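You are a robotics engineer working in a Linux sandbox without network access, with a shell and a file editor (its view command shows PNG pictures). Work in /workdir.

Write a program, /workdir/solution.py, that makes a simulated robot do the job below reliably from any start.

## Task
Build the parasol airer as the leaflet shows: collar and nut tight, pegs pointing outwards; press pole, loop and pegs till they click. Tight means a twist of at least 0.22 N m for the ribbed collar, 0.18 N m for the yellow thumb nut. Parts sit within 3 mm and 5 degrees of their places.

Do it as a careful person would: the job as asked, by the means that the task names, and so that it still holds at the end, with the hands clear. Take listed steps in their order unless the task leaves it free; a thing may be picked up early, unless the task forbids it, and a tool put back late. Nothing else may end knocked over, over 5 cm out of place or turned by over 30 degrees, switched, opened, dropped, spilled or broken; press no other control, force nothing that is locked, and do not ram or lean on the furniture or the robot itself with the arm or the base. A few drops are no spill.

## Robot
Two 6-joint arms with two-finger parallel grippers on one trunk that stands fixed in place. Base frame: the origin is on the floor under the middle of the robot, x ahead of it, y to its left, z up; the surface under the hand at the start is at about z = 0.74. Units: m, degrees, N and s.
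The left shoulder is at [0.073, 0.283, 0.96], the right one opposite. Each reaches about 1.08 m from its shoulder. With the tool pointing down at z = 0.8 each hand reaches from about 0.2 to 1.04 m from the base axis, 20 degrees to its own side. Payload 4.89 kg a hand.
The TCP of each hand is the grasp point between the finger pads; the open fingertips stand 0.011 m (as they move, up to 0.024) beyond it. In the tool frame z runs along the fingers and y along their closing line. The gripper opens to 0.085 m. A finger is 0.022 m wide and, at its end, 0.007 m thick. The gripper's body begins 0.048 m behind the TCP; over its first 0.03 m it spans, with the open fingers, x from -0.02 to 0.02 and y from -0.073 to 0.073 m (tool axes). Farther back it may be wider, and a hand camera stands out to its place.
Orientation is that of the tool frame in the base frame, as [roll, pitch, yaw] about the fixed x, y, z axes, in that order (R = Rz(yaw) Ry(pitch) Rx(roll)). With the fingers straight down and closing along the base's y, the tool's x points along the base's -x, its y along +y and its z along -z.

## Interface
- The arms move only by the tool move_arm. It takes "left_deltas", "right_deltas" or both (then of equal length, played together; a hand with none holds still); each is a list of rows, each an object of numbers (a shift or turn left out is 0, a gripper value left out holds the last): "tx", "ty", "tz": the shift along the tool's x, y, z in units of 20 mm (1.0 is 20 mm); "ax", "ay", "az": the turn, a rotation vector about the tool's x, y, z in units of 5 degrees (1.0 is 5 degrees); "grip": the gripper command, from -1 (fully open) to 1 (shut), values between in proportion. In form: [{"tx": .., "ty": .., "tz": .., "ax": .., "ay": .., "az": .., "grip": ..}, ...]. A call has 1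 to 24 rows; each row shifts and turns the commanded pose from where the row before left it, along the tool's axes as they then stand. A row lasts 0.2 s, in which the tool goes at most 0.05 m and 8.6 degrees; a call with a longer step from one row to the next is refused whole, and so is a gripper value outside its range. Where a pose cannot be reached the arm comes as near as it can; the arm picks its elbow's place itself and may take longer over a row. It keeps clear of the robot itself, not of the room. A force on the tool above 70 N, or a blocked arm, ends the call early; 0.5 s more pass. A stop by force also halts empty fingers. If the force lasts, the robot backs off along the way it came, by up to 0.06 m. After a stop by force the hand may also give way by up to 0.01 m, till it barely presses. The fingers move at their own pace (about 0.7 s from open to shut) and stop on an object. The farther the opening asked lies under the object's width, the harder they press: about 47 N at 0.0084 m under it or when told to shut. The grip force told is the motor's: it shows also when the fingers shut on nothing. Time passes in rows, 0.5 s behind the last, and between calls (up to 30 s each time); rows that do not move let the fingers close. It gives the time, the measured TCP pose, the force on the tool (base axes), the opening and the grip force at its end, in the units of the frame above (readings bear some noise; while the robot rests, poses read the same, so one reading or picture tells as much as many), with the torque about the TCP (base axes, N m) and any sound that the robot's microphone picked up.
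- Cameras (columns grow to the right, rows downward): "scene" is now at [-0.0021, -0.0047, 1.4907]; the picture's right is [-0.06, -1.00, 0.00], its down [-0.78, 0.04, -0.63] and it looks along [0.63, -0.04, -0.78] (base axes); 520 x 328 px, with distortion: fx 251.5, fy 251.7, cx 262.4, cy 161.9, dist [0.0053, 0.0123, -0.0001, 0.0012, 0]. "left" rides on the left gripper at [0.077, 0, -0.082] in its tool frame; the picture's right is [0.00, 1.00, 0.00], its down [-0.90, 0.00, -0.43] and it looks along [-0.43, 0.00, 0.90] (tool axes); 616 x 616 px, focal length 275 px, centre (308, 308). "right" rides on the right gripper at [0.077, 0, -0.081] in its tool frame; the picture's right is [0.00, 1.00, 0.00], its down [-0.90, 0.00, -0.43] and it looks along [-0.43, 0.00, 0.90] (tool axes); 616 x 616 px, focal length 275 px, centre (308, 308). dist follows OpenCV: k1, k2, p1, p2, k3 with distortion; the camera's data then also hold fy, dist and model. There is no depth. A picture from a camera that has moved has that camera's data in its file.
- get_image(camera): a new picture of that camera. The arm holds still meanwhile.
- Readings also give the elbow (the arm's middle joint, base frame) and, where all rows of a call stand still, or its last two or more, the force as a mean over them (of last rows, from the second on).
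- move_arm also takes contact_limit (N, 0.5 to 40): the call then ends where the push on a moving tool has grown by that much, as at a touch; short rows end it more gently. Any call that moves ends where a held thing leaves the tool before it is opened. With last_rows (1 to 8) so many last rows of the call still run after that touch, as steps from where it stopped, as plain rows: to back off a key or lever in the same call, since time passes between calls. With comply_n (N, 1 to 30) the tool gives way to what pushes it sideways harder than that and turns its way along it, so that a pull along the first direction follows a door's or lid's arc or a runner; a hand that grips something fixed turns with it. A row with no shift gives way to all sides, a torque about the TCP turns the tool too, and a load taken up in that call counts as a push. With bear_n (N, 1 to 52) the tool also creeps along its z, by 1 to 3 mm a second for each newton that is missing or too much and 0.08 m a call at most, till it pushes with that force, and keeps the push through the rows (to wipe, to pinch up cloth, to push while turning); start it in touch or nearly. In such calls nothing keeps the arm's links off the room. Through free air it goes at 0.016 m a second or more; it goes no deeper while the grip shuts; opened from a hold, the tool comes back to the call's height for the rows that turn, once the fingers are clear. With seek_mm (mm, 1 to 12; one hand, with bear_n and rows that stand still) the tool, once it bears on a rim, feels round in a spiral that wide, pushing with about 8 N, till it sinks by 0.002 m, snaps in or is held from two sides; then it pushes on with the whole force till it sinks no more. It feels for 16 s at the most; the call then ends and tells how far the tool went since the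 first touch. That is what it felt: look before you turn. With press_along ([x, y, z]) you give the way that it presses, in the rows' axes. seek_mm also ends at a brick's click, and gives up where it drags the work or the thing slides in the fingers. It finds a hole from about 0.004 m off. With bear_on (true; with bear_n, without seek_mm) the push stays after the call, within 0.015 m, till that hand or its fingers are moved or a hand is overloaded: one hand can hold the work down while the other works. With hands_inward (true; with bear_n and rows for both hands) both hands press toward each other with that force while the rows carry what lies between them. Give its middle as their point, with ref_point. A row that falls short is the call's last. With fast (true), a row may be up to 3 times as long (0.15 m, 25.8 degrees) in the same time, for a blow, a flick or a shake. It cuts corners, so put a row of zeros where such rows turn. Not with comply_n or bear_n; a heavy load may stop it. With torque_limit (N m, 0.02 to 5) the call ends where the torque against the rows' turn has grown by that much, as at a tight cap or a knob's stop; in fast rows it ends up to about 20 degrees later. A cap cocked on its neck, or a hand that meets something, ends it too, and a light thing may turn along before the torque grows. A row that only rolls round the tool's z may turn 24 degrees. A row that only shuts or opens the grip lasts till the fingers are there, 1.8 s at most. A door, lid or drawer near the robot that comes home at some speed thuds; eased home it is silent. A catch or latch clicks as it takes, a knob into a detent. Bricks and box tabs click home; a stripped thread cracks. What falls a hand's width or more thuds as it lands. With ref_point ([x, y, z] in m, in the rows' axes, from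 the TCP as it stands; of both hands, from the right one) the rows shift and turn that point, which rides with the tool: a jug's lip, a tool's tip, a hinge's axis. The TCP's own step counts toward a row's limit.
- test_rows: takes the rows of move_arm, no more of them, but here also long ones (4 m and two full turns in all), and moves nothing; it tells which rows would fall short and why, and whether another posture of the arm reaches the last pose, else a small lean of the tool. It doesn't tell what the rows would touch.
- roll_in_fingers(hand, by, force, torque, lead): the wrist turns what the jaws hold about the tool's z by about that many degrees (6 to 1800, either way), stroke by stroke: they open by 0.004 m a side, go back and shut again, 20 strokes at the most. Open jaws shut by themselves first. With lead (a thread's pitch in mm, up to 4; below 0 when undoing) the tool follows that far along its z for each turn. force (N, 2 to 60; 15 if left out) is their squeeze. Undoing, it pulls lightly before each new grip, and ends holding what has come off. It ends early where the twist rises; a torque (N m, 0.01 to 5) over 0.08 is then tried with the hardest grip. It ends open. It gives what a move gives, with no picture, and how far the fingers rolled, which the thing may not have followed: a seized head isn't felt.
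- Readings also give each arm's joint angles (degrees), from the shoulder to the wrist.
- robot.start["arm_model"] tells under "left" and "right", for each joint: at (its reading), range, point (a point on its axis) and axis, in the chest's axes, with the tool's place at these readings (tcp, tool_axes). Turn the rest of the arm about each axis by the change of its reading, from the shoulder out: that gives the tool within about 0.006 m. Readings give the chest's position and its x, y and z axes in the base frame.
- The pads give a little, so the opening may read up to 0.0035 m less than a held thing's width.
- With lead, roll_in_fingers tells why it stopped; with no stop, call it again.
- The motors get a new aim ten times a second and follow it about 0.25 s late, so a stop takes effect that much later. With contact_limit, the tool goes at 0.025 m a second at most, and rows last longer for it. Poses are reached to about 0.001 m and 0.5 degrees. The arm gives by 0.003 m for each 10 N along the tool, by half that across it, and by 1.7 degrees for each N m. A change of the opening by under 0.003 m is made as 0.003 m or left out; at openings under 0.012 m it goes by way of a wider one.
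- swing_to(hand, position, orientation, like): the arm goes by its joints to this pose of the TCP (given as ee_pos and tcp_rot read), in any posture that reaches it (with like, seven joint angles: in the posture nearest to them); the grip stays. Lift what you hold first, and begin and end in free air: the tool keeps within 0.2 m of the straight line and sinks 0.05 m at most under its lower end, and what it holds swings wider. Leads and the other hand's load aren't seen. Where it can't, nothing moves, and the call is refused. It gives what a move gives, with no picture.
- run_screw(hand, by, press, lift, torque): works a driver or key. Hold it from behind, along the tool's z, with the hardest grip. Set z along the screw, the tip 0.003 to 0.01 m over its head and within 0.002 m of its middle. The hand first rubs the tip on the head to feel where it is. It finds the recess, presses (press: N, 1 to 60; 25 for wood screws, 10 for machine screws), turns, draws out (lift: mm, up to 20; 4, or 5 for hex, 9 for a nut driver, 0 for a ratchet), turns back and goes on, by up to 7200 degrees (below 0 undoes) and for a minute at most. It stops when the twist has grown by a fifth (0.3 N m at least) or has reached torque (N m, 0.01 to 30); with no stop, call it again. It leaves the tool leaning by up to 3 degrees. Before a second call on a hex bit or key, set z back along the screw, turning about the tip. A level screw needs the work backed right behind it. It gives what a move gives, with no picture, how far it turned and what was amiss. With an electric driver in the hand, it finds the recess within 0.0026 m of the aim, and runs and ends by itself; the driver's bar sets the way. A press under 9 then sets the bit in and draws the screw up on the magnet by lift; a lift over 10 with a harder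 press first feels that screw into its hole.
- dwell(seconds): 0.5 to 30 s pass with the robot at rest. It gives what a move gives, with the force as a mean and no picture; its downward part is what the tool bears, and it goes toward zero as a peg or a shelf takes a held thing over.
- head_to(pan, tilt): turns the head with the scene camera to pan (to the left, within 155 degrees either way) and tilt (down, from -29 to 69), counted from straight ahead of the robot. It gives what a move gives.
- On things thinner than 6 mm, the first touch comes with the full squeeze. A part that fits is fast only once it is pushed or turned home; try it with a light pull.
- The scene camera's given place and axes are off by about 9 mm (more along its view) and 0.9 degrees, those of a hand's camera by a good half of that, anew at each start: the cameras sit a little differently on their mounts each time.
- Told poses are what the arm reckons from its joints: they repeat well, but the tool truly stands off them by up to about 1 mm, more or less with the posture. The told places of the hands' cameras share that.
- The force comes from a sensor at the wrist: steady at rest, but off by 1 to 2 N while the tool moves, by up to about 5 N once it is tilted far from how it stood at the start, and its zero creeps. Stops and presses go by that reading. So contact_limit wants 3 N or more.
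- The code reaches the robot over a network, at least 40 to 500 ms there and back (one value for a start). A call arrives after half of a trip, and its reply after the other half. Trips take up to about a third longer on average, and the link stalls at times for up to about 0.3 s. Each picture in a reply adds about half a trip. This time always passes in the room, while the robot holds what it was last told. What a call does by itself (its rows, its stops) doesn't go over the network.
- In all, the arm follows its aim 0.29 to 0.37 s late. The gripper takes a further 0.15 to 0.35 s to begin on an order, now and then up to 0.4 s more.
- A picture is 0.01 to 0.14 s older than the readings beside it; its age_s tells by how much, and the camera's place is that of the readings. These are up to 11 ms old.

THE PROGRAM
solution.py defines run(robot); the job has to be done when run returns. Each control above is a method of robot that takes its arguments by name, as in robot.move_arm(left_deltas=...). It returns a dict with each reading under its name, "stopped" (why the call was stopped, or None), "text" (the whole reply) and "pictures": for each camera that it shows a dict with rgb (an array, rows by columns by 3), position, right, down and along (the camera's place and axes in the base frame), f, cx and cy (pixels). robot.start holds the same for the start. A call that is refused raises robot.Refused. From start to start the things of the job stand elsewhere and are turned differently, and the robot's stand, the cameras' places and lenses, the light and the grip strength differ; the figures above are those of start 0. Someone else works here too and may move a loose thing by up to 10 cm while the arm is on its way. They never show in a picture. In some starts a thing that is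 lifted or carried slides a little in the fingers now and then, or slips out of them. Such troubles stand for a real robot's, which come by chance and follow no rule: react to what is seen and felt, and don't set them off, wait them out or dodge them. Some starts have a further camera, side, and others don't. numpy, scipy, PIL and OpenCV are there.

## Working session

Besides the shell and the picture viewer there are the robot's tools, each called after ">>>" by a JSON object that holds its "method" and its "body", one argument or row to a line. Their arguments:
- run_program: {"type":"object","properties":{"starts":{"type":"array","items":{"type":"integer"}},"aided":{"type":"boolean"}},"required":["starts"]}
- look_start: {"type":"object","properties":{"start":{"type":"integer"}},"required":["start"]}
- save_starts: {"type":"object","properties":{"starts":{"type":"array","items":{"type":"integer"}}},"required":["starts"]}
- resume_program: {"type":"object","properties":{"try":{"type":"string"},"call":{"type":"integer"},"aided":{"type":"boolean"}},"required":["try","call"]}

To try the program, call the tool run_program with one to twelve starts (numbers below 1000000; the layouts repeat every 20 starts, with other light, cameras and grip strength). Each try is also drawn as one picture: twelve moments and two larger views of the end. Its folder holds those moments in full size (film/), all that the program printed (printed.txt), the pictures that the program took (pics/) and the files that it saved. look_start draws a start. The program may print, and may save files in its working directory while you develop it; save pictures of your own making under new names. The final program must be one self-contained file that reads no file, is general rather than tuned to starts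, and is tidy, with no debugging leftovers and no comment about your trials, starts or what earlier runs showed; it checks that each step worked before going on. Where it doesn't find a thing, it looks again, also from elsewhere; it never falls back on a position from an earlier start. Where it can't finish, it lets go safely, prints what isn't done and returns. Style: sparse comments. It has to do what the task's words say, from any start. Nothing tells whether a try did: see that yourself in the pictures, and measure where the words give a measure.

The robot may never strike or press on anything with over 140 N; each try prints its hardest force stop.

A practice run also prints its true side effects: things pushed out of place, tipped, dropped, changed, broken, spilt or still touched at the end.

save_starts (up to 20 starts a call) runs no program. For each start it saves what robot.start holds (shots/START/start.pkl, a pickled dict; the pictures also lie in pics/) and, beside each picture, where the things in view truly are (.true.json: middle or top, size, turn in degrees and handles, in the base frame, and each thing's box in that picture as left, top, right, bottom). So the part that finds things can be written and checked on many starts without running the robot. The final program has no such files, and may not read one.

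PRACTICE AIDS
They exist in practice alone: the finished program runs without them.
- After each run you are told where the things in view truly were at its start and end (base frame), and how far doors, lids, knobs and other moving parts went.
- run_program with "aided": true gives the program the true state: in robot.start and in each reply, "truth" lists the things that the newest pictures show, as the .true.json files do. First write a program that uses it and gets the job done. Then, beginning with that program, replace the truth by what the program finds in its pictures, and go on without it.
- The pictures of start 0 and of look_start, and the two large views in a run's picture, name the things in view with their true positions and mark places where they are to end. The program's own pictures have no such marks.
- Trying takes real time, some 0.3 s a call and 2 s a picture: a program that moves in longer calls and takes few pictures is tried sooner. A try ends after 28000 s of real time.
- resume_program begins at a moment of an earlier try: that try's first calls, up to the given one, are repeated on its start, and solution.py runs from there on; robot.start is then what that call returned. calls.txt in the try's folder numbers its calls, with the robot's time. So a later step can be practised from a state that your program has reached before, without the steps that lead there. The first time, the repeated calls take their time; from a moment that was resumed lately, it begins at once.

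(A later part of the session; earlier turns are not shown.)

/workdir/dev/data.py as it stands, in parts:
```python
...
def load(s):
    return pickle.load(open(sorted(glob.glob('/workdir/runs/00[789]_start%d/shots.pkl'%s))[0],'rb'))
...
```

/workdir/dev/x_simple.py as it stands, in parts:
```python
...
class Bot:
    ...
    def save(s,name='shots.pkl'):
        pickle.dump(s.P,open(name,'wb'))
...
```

```bash
cd /workdir/dev; cat m6_move.py m7_survey.py x_dev.py e4.py mk.sh data.py mont.py t_find.py
```

```text
from m5_find import *


# ---------------------------------------------------------------- moving the hands

class Trouble(Exception):
    """A step did not work out; it may be tried again."""


class Hand:
    def __init__(self, start, name):
        self.name, self.side = name, 1 if name == 'left' else -1
        self.arm = Kinematics(start['arm_model'][name], np.array(start['chest position']))
        self.offset, self.load = np.zeros(3), None
        self.read(start)
        self.aim = self.pose
        picture = start['pictures'][name]
        self.told = self.mount = inv(self.pose) @ frame(camera_axes(picture), picture['position'])

    def read(self, reply):
        R = Rotation.from_euler('xyz', reply[self.name + '_tcp_rot'], degrees=True).as_matrix()
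        self.pose = frame(R, reply[self.name + '_ee_pos'] + self.offset)
        self.gap, self.squeeze = reply[self.name + '_finger_gap'], reply[self.name + '_grip_force']
        self.force, self.moment = np.array(reply[self.name + '_ft_force']), np.array(reply[self.name + '_moment'])

    def body(self, T=None, gap=None):
        T = self.pose if T is None else T
        return [Thing('hand', T, gripper(self.gap if gap is None else gap)), Thing('hand', T, CAMERA_HOUSING)]

    def held(self, T=None):
        return [self.load.at((self.pose if T is None else T) @ self.load.pose)] if self.load else []

    def links(self, T):
        """Balls (x, y, z, radius) that cover the arm from the wrist to the shoulder."""
        q = self.arm.solve(T)
        chain = [apply(T, -0.16 * Z), q['w'], q['p5'], q['p4'], q['elbow'], self.arm.shoulder]
        return np.vstack([np.column_stack([np.linspace(a, b, n), np.full(n, r)]) for a, b, n, r in
                          zip(chain, chain[1:], (4, 4, 5, 12, 12), (0.048, 0.058, 0.06, 0.058, 0.07))])

    def reaches(self, T):
        if not self.arm.reaches(T):
            return False
        balls = self.links(T)[13:]
        tool = apply(T, np.outer([0, -0.06, -0.12], Z) + np.outer([0, 0, 0.03], X))
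        return np.min(norm(balls[:, None, :3] - tool) - balls[:, None, 3]) > 0.085


class Room:
    """What a hand has to keep clear of."""
    FAR = 0.02
    BERTH = dict(leaflet=0.008, hand=0.004)

    def __init__(self, things, board, balls=np.zeros((0, 4))):
        self.board, self.balls = board, balls
        parts = [lifted(apply(t.pose, t.shape.points), self.BERTH.get(t.kind, 0)) for t in things]
        self.points = np.float32(np.vstack(parts + [np.zeros((1, 4))]))
        self.tree = cKDTree(self.points[::5, :3])

    def floor(self, P):
        local = apply(inv(self.board.pose), P)
        over = self.board.shape.distance(local * [1, 1, 0]) < 0.012
        return np.min(local[:, 2] + np.where(over, 0, 9 * MM))

    def around(self, thing):
        """The points near a thing, in its own axes, and the berth that each wants."""
        back = np.float32(inv(thing.pose))
        low, high = thing.shape.hull.min(0) - self.FAR, thing.shape.hull.max(0) + self.FAR
        near = self.points[np.abs(self.points[:, :3] @ back[2, :3] + back[2, 3] - (low[2] + high[2]) / 2) < (high[2] - low[2]) / 2]
        P = apply(back, near[:, :3])
        inside = (P[:, 0] > low[0]) & (P[:, 0] < high[0]) & (P[:, 1] > low[1]) & (P[:, 1] < high[1])
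        return P[inside], near[inside, 3]

    def gap_to(self, thing, floor=True):
        P, berth = self.around(thing)
        if thing.kind == 'hand':
            berth = berth + 3 * MM * (P[:, 2] < -0.03)
        least = np.min(thing.shape.distance(P) - berth, initial=self.FAR)
        return min(least, self.floor(apply(thing.pose, thing.shape.hull))) if floor else least

    def clearance(self, hand, T, gap, load=None):
        if not hand.reaches(T):
            return -1
        balls = hand.links(T)
        least = min(np.min(self.tree.query(balls[:, :3], distance_upper_bound=0.12)[0] - balls[:, 3]),
                    np.min(balls[:, 2] - balls[:, 3]) - self.board.pose[2, 3]) - 0.008
        if len(self.balls):
            own = np.vstack([balls, lifted(apply(T, [(0, 0, -0.02), (0, 0, -0.07), (0.05, 0, -0.1), (0, 0, -0.12)]), 0.06)])
            least = min(least, np.min(norm(own[:, None, :3] - self.balls[:, :3]) - own[:, None, 3] - self.balls[:, 3]) - 0.015)
        for thing in hand.body(T, gap) + ([load.at(T @ load.pose)] if load else []):
            if least > -0.004:
                least = min(least, self.gap_to(thing))
        return least


def route(hand, room, start, goal, gap, load):
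    """Waypoints of a free way from start to goal, as short and as low as may be; None if there is none."""
    ends = [room.clearance(hand, T, gap, load) for T in (start, goal)]

    def free(A, B):
        pose, length, degrees = hand.arm.between(A, B)
        s, span = 0, max(length + 0.15 * np.radians(degrees), 1e-6)
        while s < 1:
            T = pose(s)
            need = min([0.008] + [max(e, -0.003) - 0.001 + 0.15 * norm(T[:3, 3] - E[:3, 3]) for e, E in zip(ends, (start, goal))])
            room_left = room.clearance(hand, T, gap, load)
            if room_left < need:
                return False
            s += max(room_left, 0.006) / span
        return True

    def raised(T, back, z):
        T = T @ shift(0, 0, -back)
        return shift(0, 0, max(0, z - T[2, 3])) @ T

    ways, random = [[]], np.random.default_rng(0)
    for z, back in itertools.product(min(start[2, 3], goal[2, 3]) + np.arange(0.03, 0.46, 0.035), (0, 0.05)):
        a, b = raised(start, back, z), raised(goal, back, z)
        ways += [[a], [b], [a, b]]
        for _ in range(3):
            middle = hand.arm.between(a, b)[0](random.uniform(0.2, 0.8))
            ways.append([a, shift(random.uniform([-0.2, -0.2, 0], [0.08, 0.2, 0.05])) @ middle, b])
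        ways.append([a, pointing_down((a[:3, 3] + b[:3, 3]) / 2), b])
    known = {}

    def leg(A, B):
        key = A.tobytes() + B.tobytes()
        if key not in known:
            known[key] = free(A, B)
        return known[key]

    for way in sorted(([start, *way, goal] for way in ways),
                      key=lambda w: sum(norm(b[:3, 3] - a[:3, 3]) + 0.02 for a, b in zip(w, w[1:]))):
        if all(leg(a, b) for a, b in zip(way, way[1:])):
            return way[1:]
    return None


class Rig:
    """The robot's two hands and what they know of the table."""

    def __init__(self, robot):
        self.robot = robot
        self.left, self.right = self.hands = [Hand(robot.start, name) for name in ('left', 'right')]
        self.board, self.fixed, self.loose, self.built = None, [], [], []

    def other(self, hand):
        return self.right if hand is self.left else self.left

    def things(self, *without):
        return [t for t in self.fixed + self.built + self.loose if t not in without]

    def room(self, hand, *without, alone=False):
        other = self.other(hand)
        if alone:
            return Room(self.things(*without), self.board)
        return Room(self.things(*without) + other.body() + other.held(), self.board, other.links(other.pose))

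    def call(self, control, **arguments):
        try:
            reply = getattr(self.robot, control)(**arguments)
        except self.robot.Refused as refusal:
            raise Trouble(f'{control} was refused: {refusal}')
        for hand in self.hands:
            hand.read(reply)
        return reply

    def play(self, tracks, gap=None, **options):
        """Runs the hands through lists of poses; returns the last reply."""
        count = max(map(len, tracks.values()))
        for k in range(0, count, 24):
            rows = {}
            for hand, poses in tracks.items():
                part = (poses + poses[-1:] * count)[k:min(k + 24, count)]
                rows[hand.name + '_deltas'], hand.aim = rows_along(hand.aim, part), part[-1]
                if gap is not None and k == 0:
                    rows[hand.name + '_deltas'][0]['grip'] = float(np.clip(1 - 2 * gap / OPEN, -1, 1))
            reply = self.call('move_arm', **rows, **options)
            for hand in tracks:
                miss, degrees = apart(hand.aim, hand.pose)
                if reply['stopped'] or miss > 0.004 or degrees > 2 or 'bear_n' in options:
                    hand.aim = hand.pose
            if reply['stopped']:
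                break
        return reply

    def track(self, hand, waypoints, step, degrees):
        poses, A = [], hand.aim
        for B in waypoints:
            pose, length, spin = hand.arm.between(A, B)
            poses += [pose(s) for s in eased(max(length / step, spin / degrees))]
            A = B
        return poses

    def line(self, hand, *waypoints, step=0.02, gap=None, **options):
        return self.play({hand: self.track(hand, waypoints, step, 8)}, gap, **options)

    def grip(self, hand, gap):
        return self.play({hand: [hand.aim]}, gap)

    def travel(self, hand, goal, gap=None, then=(), room=None):
        """Takes a hand to a pose by a free way, and on through the poses in then."""
        way = route(hand, room or self.room(hand), hand.aim, goal, max(hand.gap, gap or 0), hand.load)
        if way is None:
            raise Trouble(f'no free way for the {hand.name} hand')
        step, degrees = (0.045, 13) if hand.load else (0.07, 20)
        reply = self.play({hand: self.track(hand, [*way, *then], step, degrees)}, gap, fast=True)
        if reply['stopped'] or apart(hand.pose, [goal, *then][-1])[0] > 0.004:
            raise Trouble(f'the {hand.name} hand did not arrive: {reply["stopped"]}')

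    def snap(self, hand):
        picture = self.robot.get_image(camera=hand.name)['pictures'][hand.name]
        tool = frame(camera_axes(picture) @ hand.told[:3, :3].T, hand.pose[:3, 3])
        view = View(picture, tool @ hand.mount, hand.body()[:1] + self.other(hand).body())
        view.picture = picture
        if self.board:
            view.grey = grey_of(view, self.board)
        return view


def looking_at(hand, point, distance, yaw, slant):
    """The tool pose that puts the camera at a distance from a point, slant degrees off the vertical."""
    T = pointing_down((0, 0, 0), yaw, slant - 13.5)
    return shift(point + distance * apply(turn(Z, yaw) @ turn(Y, -slant), Z) - apply(T, hand.mount[:3, 3])) @ T
from m6_move import *


# ---------------------------------------------------------------- getting to know the table

LEVEL = 0.749
KIT = dict(peg=6, arm=6, dish=1, hub=1, disc=1, nut=1, gasket=1, collar=1, loop=1, pole=1)
ROUND_VIEWS = ((0, 3), (-75, 28), (-145, 26), (0, 30), (75, 28), (145, 26))


class Survey(Rig):
    def survey(self):
        """Finds the board, corrects both hand cameras, and finds the parts."""
        picture = self.robot.start['pictures']['scene']
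        rough = find_board(View(picture, frame(camera_axes(picture), picture['position'])), LEVEL)[1]
        views = {hand: [] for hand in self.hands}
        for yaw, slant in ROUND_VIEWS:
            goals = {h: looking_at(h, apply(rough, (-0.03, h.side * 0.23, 0)), 0.32, yaw, slant) for h in self.hands}
            self.play({h: self.track(h, [goals[h]], 0.09, 22) for h in self.hands}, fast=True)
            for hand in self.hands:
                views[hand].append(self.snap(hand))
        places = [self.correct(hand, views[hand], rough) for hand in self.hands]
        origin = self.left.arm.between(*places)[0](0.5)
        self.board = Thing('board', origin)
        for hand, place in zip(self.hands, places):
            hand.offset = origin[:3, 3] - place[:3, 3]
            hand.pose, hand.aim = shift(hand.offset) @ hand.pose, shift(hand.offset) @ hand.aim
            for view in views[hand]:
                view.pose = origin @ inv(place) @ view.pose
                view.grey = grey_of(view, self.board)
        self.built, self.fixed = [Thing('foot', origin)], [Thing('racks', origin)]
        both = views[self.left] + views[self.right]
        self.fixed.append(find_leaflet(both, self.board, self.things()))
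        for kind, count in KIT.items():
            side = dict(peg=1, arm=1, pole=0).get(kind, -1)
            low, high = origin[:3, 3] + [(-0.27, -0.47 if side < 0 else -0.13, -0.014), (0.2, 0.47 if side > 0 else 0.13, 0.1)]
            self.loose += find(views[self.left if side > 0 else self.right] if side else both, kind, count, low, high, self.things(), self.board)
        return views

    def correct(self, hand, views, rough):
        """Corrects a hand camera's mount from its views; returns where they put the board."""
        pads = Thing('pads', np.eye(4), pad_edges(hand.gap))
        mean = dict(views[0].picture, rgb=np.uint8(np.mean([v.rgb for v in views], 0)))
        mount = place_on_fingers(mean, hand.mount, pads)
        for view in views:
            view.pose = view.pose @ inv(hand.mount) @ mount
        foot = fit(views, Thing('foot', rough), slack((20, 20, 3), 0.01), searches=4)
        board = fit(views, Thing('board', foot.pose), slack((4, 4, 2), (0.01, 0.01, 3)), [foot], pivot=foot.middle, searches=3)
        change, move = calibrate(views, View(mean, mount), pads, [Thing(kind, board.pose) for kind in ('foot', 'racks', 'board')])
        hand.mount = mount @ change
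        return move @ board.pose
import pickle,os,time
np.set_printoptions(precision=2,suppress=True,linewidth=170)
cv2.setNumThreads(1)
class Spy:
    """counts calls and prints replies"""
    def __init__(s,robot,n=0,verbose=1): s.r=robot; s.start=robot.start; s.Refused=robot.Refused; s.n=n; s.verbose=verbose; s.job=None; s.last=robot.start
    def __getattr__(s,name):
        def f(**kw):
            r=getattr(s.r,name)(**kw); s.n+=1
            if name not in('get_image','test_rows'):
                s.last=r
                o={k:v for k,v in kw.items() if not k.endswith('_deltas')}; hs=[k[:-7] for k in kw if k.endswith('_deltas')] or [kw.get('hand')]
                if s.verbose:
                    out=''
                    for h in hs:
                        if h and s.job:
                            H=getattr(s.job,h); T=frame(Rotation.from_euler('xyz',r[h+'_tcp_rot'],degrees=True).as_matrix(),r[h+'_ee_pos']+H.offset)
                            O=s.job.board.pose[:3,3] if s.job.board else 0
                            out+=' %s p%s e%s %.1f F%s M%s gap %.1f/%.0f'%(h[0],np.round((T[:3,3]-O)*1000,1),np.round((T-H.aim)[:3,3]*1000,1),apart(T,H.aim)[1],r[h+'_ft_force'],r[h+'_moment'],r[h+'_finger_gap']*1000,r[h+'_grip_force'])
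                    extra=[l for l in r['text'].split('\n') if l.strip() and not l.startswith(('t:','left_','right_','chest','head pan'))]
                    print('#%d t%.0f %s %s%s %s'%(s.n,r['t'],name if name!='move_arm' else 'n%d'%len(kw[hs[0]+'_deltas']),o or '',out,extra or ''),flush=True)
            return r
        return f
def rel(job,T):
    T=inv(job.board.pose)@T
    return '%s %s'%(np.round(T[:3,3]*1000,1),np.round(Rotation.from_matrix(T[:3,:3]).as_euler('xyz',degrees=True),1))
class Pick(pickle.Pickler):
    def persistent_id(s,o):
        if type(o).__name__=='Shape':
            for k,v in SHAPES.items():
                if v is o: return ('S',k)
            for k,v in GRIPPERS.items():
                if v is o: return ('G',k)
            return ('C',0)
        if isinstance(o,Spy): return ('R',0)
        if isinstance(o,type) and o.__name__ in globals() and globals()[o.__name__] is o and o.__name__[0].isupper() and o.__name__ not in('Rotation',): return ('T',o.__name__)
class Unpick(pickle.Unpickler):
    def persistent_load(s,p): return dict(S=lambda k:SHAPES[k],G=lambda k:gripper(k*MM),C=lambda k:CAMERA_HOUSING,R=lambda k:None,T=lambda k:globals()[k])[p[0]](p[1])
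def checkpoint(job,name):
    with open('ck_%s.pkl'%name,'wb') as f: Pick(f).dump((job,job.robot.n))
    print('== checkpoint',name,'call',job.robot.n,flush=True)
def restore(robot,path,cls=None):
    job,n=Unpick(open(path,'rb')).load()
    if cls: job.__class__=cls
    job.robot=Spy(robot,n); job.robot.job=job
    for h in job.hands:
        p=h.pose; h.read(robot.start); print('restored',h.name,(h.pose-p)[:3,3]*1000)
    return job
def fresh(robot,cls):
    spy=Spy(robot); job=cls(spy); spy.job=job; return job
def keep(name,obj):
    with open(name+'.pkl','wb') as f: Pick(f).dump(obj)
def fetch(path): return Unpick(open(path,'rb')).load()
def run(robot):
    job=fresh(robot,Survey)
    views=job.survey()
    print('origin',job.board.pose[:3,3],heading(job.board.pose[:,0]),job.left.offset*1000)
    for t in job.loose: print(t.kind,rel(job,t.pose),'%.2f'%t.merit)
    checkpoint(job,'survey')
    keep('views',[views[h] for h in job.hands])
#!/bin/bash
# usage: mk.sh extra1.py extra2.py ...  -> solution.py from all m*.py modules plus the extras
cd /workdir/dev
for f in m[0-9]*.py "$@"; do grep -v -E '^from (m[0-9]|x_)[a-z_0-9]* import' $f; done > ../solution.py
python3 -m py_compile ../solution.py
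import os; os.environ['OMP_NUM_THREADS']='1'; os.environ['OPENBLAS_NUM_THREADS']='1'
import pickle,glob,sys,time
from m4_see import *
from mont import mont
np.set_printoptions(precision=2,suppress=True,linewidth=170)
def load(s):
    return pickle.load(open(sorted(glob.glob('/workdir/runs/00[789]_start%d/shots.pkl'%s))[0],'rb'))
def start(s): return pickle.load(open('/workdir/shots/%d/start.pkl'%s,'rb'))
def toolT(S,h): return frame(Rotation.from_euler('xyz',S[h+'_tcp_rot'],degrees=True).as_matrix(),S[h+'_ee_pos'])
def survey(s,recal=False,verbose=False):
    P=load(s); S=start(s); V={}; cache='/workdir/dev/cal_%d.pkl'%s
    cal=pickle.load(open(cache,'rb')) if os.path.exists(cache) and not recal else {}
    O=P[0]['origin']
    for h in ('left','right'):
        pic=S['pictures'][h]; told=inv(toolT(S,h))@frame(camera_axes(pic),pic['position'])
        Q=[p for p in P if p['cam']==h]
        tools=[frame(camera_axes(p['pic'])@told[:3,:3].T,p[h][:3,3]) for p in Q]
        mk=lambda M:[View(p['pic'],T@M,[Thing('gripper',p[k],gripper(p['gaps'][k])) for k in ('left','right')]) for p,T in zip(Q,tools)]
        if h not in cal:
            mean=dict(pic,rgb=np.uint8(np.mean([p['pic']['rgb'] for p in Q],0))); pads=Thing('pads',np.eye(4),pad_edges(np.mean([p['gaps'][h] for p in Q])))
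            M=place_on_fingers(mean,told,pads); own=View(mean,M)
            change,move=calibrate(mk(M),own,pads,[Thing(k,shift(O)) for k in ('foot','racks','board')])
            M=M@change; sup=fit([own],pads,slack(.001,.001),searches=0).support
            cal[h]=(M,move,sup,inv(told)@M)
        V[h]=mk(cal[h][0])
        for v in V[h]: v.pose=inv(cal[h][1])@v.pose; v.grey=grey_of(v,Thing('board',shift(O)))
    pickle.dump(cal,open(cache,'wb'))
    truth={}
    for p in P:
        for t in p['truth'] or []: truth[(t['name'],tuple(np.round(t['centre'],3)))]=t
    return V,P[0]['origin'],list(truth.values()),cal
def overlay(view,things,size=440,pad=8,blockers=(),box=None,cols=None):
    pts=[]
    for t in things:
        eye=apply(inv(t.pose),view.eye); P,_,_=t.shape.contour(eye); P=apply(t.pose,P[~t.shape.hides(P,eye)])
        P=P[view.shows(P,blockers)]; pts.append(view.project(P))
    A=np.vstack(pts)
    if box is None:
        if not len(A): return np.zeros((size,size,3),np.uint8)
        c=(A.min(0)+A.max(0))/2; r=(A.max(0)-A.min(0)).max()/2+pad
    else: c,r=np.array(box[:2]),box[2]
    k=size/(2*r)
    im=cv2.warpAffine(view.rgb,np.array([[k,0,size/2-k*c[0]],[0,k,size/2-k*c[1]]]),(size,size),flags=cv2.INTER_CUBIC)
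    for i,uv in enumerate(pts):
        for p in (uv-c)*k+size/2: cv2.circle(im,(int(round(p[0])),int(round(p[1]))),1 if k>2.5 else 0,(cols or [(0,200,0),(255,0,0),(0,0,255),(200,0,200),(0,160,160),(0,0,0)])[i%len(cols or [0]*6)],-1)
    return np.ascontiguousarray(im[::-1,::-1])
from PIL import Image
import numpy as np
def mont(ims,cols,path='/workdir/pics/a.png',scale=1.0):
    ims=[Image.fromarray(i) if isinstance(i,np.ndarray) else i for i in ims]
    w=int(max(i.size[0] for i in ims)*scale);h=int(max(i.size[1] for i in ims)*scale)
    rows=(len(ims)+cols-1)//cols
    W=Image.new('RGB',(w*cols,h*rows))
    for k,i in enumerate(ims):
        W.paste(i.resize((int(i.size[0]*scale),int(i.size[1]*scale)),Image.BICUBIC),((k%cols)*w,(k//cols)*h))
    W.save(path)
from data import *
from m5_find import *
NAMES={'airer arm':'arm','clip-on peg':'peg','drip dish':'dish','dish gasket':'gasket','slotted hub':'hub','clamp disc':'disc','ribbed collar':'collar','six-sided pole':'pole'}
def check(t,truth):
    c=[x for x in truth if NAMES.get(x['name'])==t.kind]
    if not c: return ''
    x=min(c,key=lambda x:norm(np.array(x['centre'])-t.middle)); d=norm(np.array(x['centre'])-t.middle)*1000
    return 'd%.0f tilt %.0f/%d'%(d,angle(t.pose[:3,2],Z),x['tilt']) if d<15 else 'tilt %.0f'%angle(t.pose[:3,2],Z)
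if __name__=='__main__':
  ims=[]
  for s in map(int,sys.argv[2:]):
    V,O,truth,cal=survey(s); board=Thing('board',shift(O)); known=[Thing('foot',shift(O)),Thing('racks',shift(O))]; F=[]
    for kind in sys.argv[1].split(','):
        h='left' if kind in('peg','arm') else 'right'; sg=1 if h=='left' else -1
        lo,hi=(O+[-.27,0,-.014],O+[.2,.46,.1]) if h=='left' else (O+[-.27,-.46,-.014],O+[.2,.12,.06])
        t=time.time(); f=find(V[h],kind,6 if h=='left' else 1,lo,hi,known+F,board); F+=f
        print(s,kind,'%.1fs'%(time.time()-t),len(f),' | '.join('%.2f %.2f %s'%(t.merit,t.tint,check(t,truth)) for t in f))
    ims.append(overlay(V[h][0],F,size=900,box=(307,250,175)))
  mont(ims,2)
```

View /workdir/start0/pics/000_scene.png

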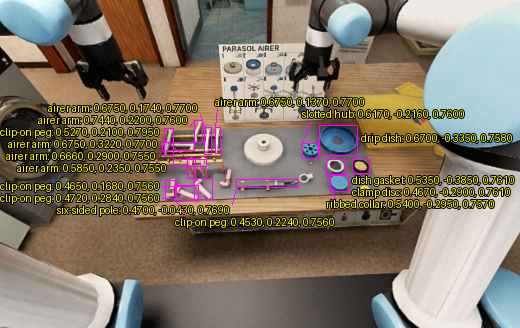

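```bash
cd /workdir; ls pics | head -50; ls runs/009_start9 runs/009_start9/pics | head -60; cat runs/009_start9/printed.txt | tail -30; cat runs/009_start9/calls.txt | tail -5
```

```text
a.png
all_scene.png
b.png
runs/009_start9:
calls.txt
ck_survey.pkl
film
film.png
pics
printed.txt
solution.py
views.pkl

runs/009_start9/pics:
000_left.json
000_left.png
000_right.json
000_right.png
000_scene.json
000_scene.png
002_left.json
002_left.png
003_right.json
003_right.png
005_left.json
005_left.png
006_right.json
006_right.png
009_left.json
009_left.png
010_right.json
010_right.png
013_left.json
013_left.png
014_right.json
014_right.png
016_left.json
016_left.png
017_right.json
017_right.png
019_left.json
019_left.png
021_right.json
021_right.png
#1 t2 n6 {'fast': True} l p[594.1 245.8 973.8] e[ 0.4 -0.6 -0.4] 0.3 F[-0.5, -0.4, 1.6] M[0.04, -0.11, -0.01] gap 85.1/0 r p[ 594.3 -215.4  974.4] e[ 0.4  0.  -0.1] 0.2 F[0.9, -0.2, 0.4] M[0.02, 0.13, 0.01] gap 85.1/0 ["left joints allow a turn about the tool's z of: [170.0, -170.0]", "right joints allow a turn about the tool's z of: [160.0, -180.0]"]
#4 t5 n7 {'fast': True} l p[536.8 299.4 971.6] e[-0.2  0.4 -0. ] 0.2 F[0.5, 0.3, 0.5] M[0.0, 0.06, 0.02] gap 85.1/0 r p[ 535.7 -161.1  972. ] e[0.4 0.4 0. ] 0.2 F[0.8, 0.0, -0.1] M[0.01, 0.09, -0.02] gap 85.1/0 ["left joints allow a turn about the tool's z of: [90.0, -250.0]", "right joints allow a turn about the tool's z of: [80.0, -270.0]"]
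#7 t7 n6 {'fast': True} l p[590.1 271.1 973. ] e[ 0.2 -0.1 -0.4] 0.3 F[-1.0, -0.5, 1.1] M[0.07, -0.18, 0.01] gap 85.1/0 r p[ 588.9 -188.   973.7] e[ 0.1 -0.7 -0.1] 0.3 F[0.6, -0.2, 0.1] M[0.01, 0.09, -0.02] gap 85.1/0 ["left joints allow a turn about the tool's z of: [20.0, -320.0]", "right joints allow a turn about the tool's z of: [10.0, -330.0]"]
#10 t10 n10 {'fast': True} l p[486.9 246.5 969.4] e[ 0.2  0.1 -0.1] 0.3 F[1.4, 0.2, -0.5] M[-0.03, 0.19, 0.01] gap 85.1/0 r p[ 486.9 -215.8  969.4] e[ 0.1 -0.4 -0.5] 0.2 F[-0.1, -0.4, 0.6] M[0.07, 0.01, 0.0] gap 85.1/0 ["left joints allow a turn about the tool's z of: [180.0, -170.0]", "right joints allow a turn about the tool's z of: [160.0, -180.0]"]
#13 t13 n6 {'fast': True} l p[534.  191.7 971.5] e[-0.3 -0.  -0.1] 0.2 F[-0.2, 0.5, 0.6] M[-0.1, -0.01, -0.02] gap 85.1/0 r p[ 536.2 -268.5  971.7] e[ 0.2  0.2 -0.3] 0.0 F[-0.4, -1.1, 0.3] M[0.12, -0.03, -0.02] gap 85.1/0 ["left joints allow a turn about the tool's z of: [260.0, -80.0]", "right joints allow a turn about the tool's z of: [250.0, -90.0]"]
#16 t15 n6 {'fast': True} l p[588.5 216.  973.5] e[ 0.2 -0.5  0.1] 0.1 F[-0.6, -0.7, 0.5] M[0.08, -0.11, -0.04] gap 85.1/0 r p[ 589.2 -241.6  973.9] e[-0.1  0.4  0.1] 0.2 F[-0.2, -0.7, -0.5] M[0.09, -0.01, -0.03] gap 85.1/0 ["left joints allow a turn about the tool's z of: [330.0, -20.0]", "right joints allow a turn about the tool's z of: [320.0, -30.0]"]
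origin [0.59 0.01 0.75] -0.023321461854827995 [-0.14 -0.51 -0.65]
peg [-99.4 245.6  71.4] [   0.2    2.  -179.9] 0.47
peg [-99.4 283.5  71.4] [   0.1    2.1 -179.6] 0.47
peg [-99.4 207.8  71.4] [   0.1    1.9 -179.4] 0.46
peg [-78.1 332.4  15.4] [81.  -0.1 67.1] 0.56
peg [-48.1 239.5  15.7] [ 80.8  -0.7 164.6] 0.54
peg [-188.6  204.2   17.8] [ 70.8   8.6 151.2] 0.44
arm [-15.2 250.6  18.9] [ 0.1 -0.2 -0. ] 0.71
arm [-15.3 213.6  19. ] [-0.3 -0.2 -0. ] 0.69
arm [-15.2 324.4  18.9] [ 1.1 -0.2 -0. ] 0.65
arm [-15.1 361.2  18.6] [ 0.3 -0.3 -0. ] 0.63
arm [133.1 119.7   9.6] [  1.7   4.6 164.5] 0.66
arm [-149.6  196.9    4.8] [ 91.7  -1.  105.4] 0.62
dish [  34.8 -294.     1.9] [-0.2 -0.1 44.9] 0.67
hub [ -75.8 -123.2    1.2] [  -0.1    0.2 -132.4] 0.65
disc [-167.9 -249.     8. ] [0.1 1.1 0. ] 0.59
nut [-169.7 -333.8    0.6] [  -0.4   -3.2 -129.5] 0.48
gasket [-100.  -343.9   10.7] [ 0.2 -0.4 -0. ] 0.60
collar [ -95.  -253.9    0.8] [ -0.2   0.  -76.8] 0.63
loop [  36.1 -126.7   11.8] [100.    1.3 -24.8] 0.70
pole [-160.9   95.4   -1.8] [-88.9 -14.  179.6] 0.30
== checkpoint survey call 18
14 13.1 s get_image
15 13.3 s get_image
16 15.4 s move_arm
17 15.5 s get_image
18 15.8 s get_image
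```

```bash
cd /workdir; python3 - <<'E'
import json
d=json.load(open('start0/pics/000_scene.json')); print(d.keys())
import glob
print(glob.glob('shots/0/pics/*'))
t=json.load(open('shots/0/pics/'+[f for f in __import__('os').listdir('shots/0/pics') if 'scene.true' in f][0]))
print(json.dumps(t)[:2500])
E
```

```text
dict_keys(['position', 'right', 'down', 'along', 'f', 'cx', 'cy', 'fy', 'dist', 'model', 'age_s'])
['shots/0/pics/000_scene.png', 'shots/0/pics/000_left.json', 'shots/0/pics/000_left.png', 'shots/0/pics/000_scene.json', 'shots/0/pics/000_scene.true.json', 'shots/0/pics/000_right.true.json', 'shots/0/pics/000_right.png', 'shots/0/pics/000_left.true.json', 'shots/0/pics/000_right.json']
{"time_s": 0.0, "things": [{"name": "drip dish", "centre": [0.67, -0.335, 0.758], "size": [0.144, 0.143, 0.019], "yaw": -90.0, "tilt": 0, "foot_top_z": [0.749, 0.768], "box": [319, 125, 357, 155]}, {"name": "dish gasket", "centre": [0.535, -0.385, 0.761], "size": [0.058, 0.057, 0.005], "yaw": -90.0, "tilt": 0, "foot_top_z": [0.759, 0.764], "box": [352, 159, 369, 173]}, {"name": "slotted hub", "centre": [0.617, -0.216, 0.76], "size": [0.058, 0.058, 0.022], "yaw": 10.0, "tilt": 0, "foot_top_z": [0.749, 0.771], "box": [302, 143, 318, 158]}, {"name": "airer arm", "centre": [0.675, 0.322, 0.77], "size": [0.12, 0.014, 0.04], "yaw": 0.0, "tilt": 0, "foot_top_z": [0.75, 0.79], "box": [164, 128, 173, 155]}, {"name": "airer arm", "centre": [0.666, 0.29, 0.755], "size": [0.12, 0.014, 0.04], "yaw": 88.0, "tilt": 90, "foot_top_z": [0.747, 0.763], "box": [162, 142, 194, 150]}, {"name": "airer arm", "centre": [0.585, 0.235, 0.755], "size": [0.12, 0.014, 0.04], "yaw": 93.0, "tilt": 90, "foot_top_z": [0.747, 0.763], "box": [173, 159, 206, 166]}, {"name": "airer arm", "centre": [0.744, 0.22,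 0.76], "size": [0.12, 0.014, 0.04], "yaw": -1.0, "tilt": 18, "foot_top_z": [0.723, 0.797], "box": [194, 120, 202, 142]}, {"name": "airer arm", "centre": [0.675, 0.174, 0.77], "size": [0.12, 0.014, 0.04], "yaw": 0.0, "tilt": 0, "foot_top_z": [0.75, 0.79], "box": [204, 127, 211, 154]}, {"name": "airer arm", "centre": [0.675, 0.137, 0.77], "size": [0.12, 0.014, 0.04], "yaw": 0.0, "tilt": 0, "foot_top_z": [0.75, 0.79], "box": [215, 127, 220, 153]}, {"name": "clamp disc", "centre": [0.467, -0.29, 0.761], "size": [0.058, 0.057, 0.009], "yaw": -90.0, "tilt": 0, "foot_top_z": [0.757, 0.766], "box": [330, 175, 348, 191]}, {"name": "ribbed collar", "centre": [0.54, -0.295, 0.757], "size": [0.059, 0.058, 0.016], "yaw": -90.0, "tilt": 0, "foot_top_z": [0.749, 0.765], "box": [326, 159, 344, 174]}, {"name": "six-sided pole", "centre": [0.47, -0.043, 0.769], "size": [0.027, 0.027, 0.206], "yaw": 98.0, "tilt": 90, "foot_top_z": [0.755, 0.782], "box": [236, 179, 298, 187]}, {"name": "clip-on peg", "centre": [0.465, 0.168, 0.756], "size": [0.033, 0.022, 0.076], "yaw": 138.0, "tilt": 81, "foot_top_z": [0.74, 0.773], "box": [194, 178, 212, 199]}, {"name": "clip-on peg", "centre": [0.472, 0.284, 0.756], "size": [0.033, 0.022, 0.076], "yaw": -77.0, "tilt": 81, "foot_top_z": [0.74, 0.773], "box": [165, 180, 176, 198]}, {"name": "clip-on peg", "centre": [0.453, 0.224, 0.756], "size": [0.033, 0.022, 0.076], "ya
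```

```bash
cd /workdir; python3 - <<'E'
from PIL import Image
im=Image.open('start0/pics/000_right.png').rotate(180); im2=Image.open('runs/009_start9/pics/003_right.png').rotate(180)
im3=Image.open('runs/009_start9/pics/002_left.png').rotate(180)
W=Image.new('RGB',(1848,616)); W.paste(im,(0,0)); W.paste(im2,(616,0)); W.paste(im3,(1232,0)); W.save('pics/a.png')
E
ls runs/006_start0/pics | head -80 | tr '\n' ' '; ls runs/004_start0/pics | tr '\n' ' '
```

```text
000_left.json 000_left.png 000_right.json 000_right.png 000_scene.json 000_scene.png 008_right.json 008_right.png 014_right.json 014_right.png 021_right.json 021_right.png 028_right.json 028_right.png 034_right.json 034_right.png 040_right.json 040_right.png 047_right.json 047_right.png 054_right.json 054_right.png 060_right.json 060_right.png 066_right.json 066_right.png 073_right.json 073_right.png 080_right.json 080_right.png 086_right.json 086_right.png 092_right.json 092_right.png 099_right.json 099_right.png 105_right.json 105_right.png 111_right.json 111_right.png 117_right.json 117_right.png 124_right.json 124_right.png 130_right.json 130_right.png 138_left.json 138_left.png 144_left.json 144_left.png 149_left.json 149_left.png 155_left.json 155_left.png 162_left.json 162_left.png 167_left.json 167_left.png 173_left.json 173_left.png 179_left.json 179_left.png 184_left.json 184_left.png 191_left.json 191_left.png 196_left.json 196_left.png 202_left.json 202_left.png 000_left.json 000_left.png 000_right.json 000_right.png 000_scene.json 000_scene.png 002_right.json 002_right.png 004_right.json 004_right.png 007_right.json 007_right.png 009_right.json 009_right.png 011_right.json 011_right.png 014_right.json 014_right.png 016_right.json 016_right.png 018_right.json 018_right.png 021_right.json 021_right.png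 023_right.json 023_right.png 027_left.json 027_left.png 029_left.json 029_left.png 032_left.json 032_left.png 034_left.json 034_left.png 037_left.json 037_left.png 039_left.json 039_left.png 041_left.json 041_left.png 044_left.json 044_left.png 
```

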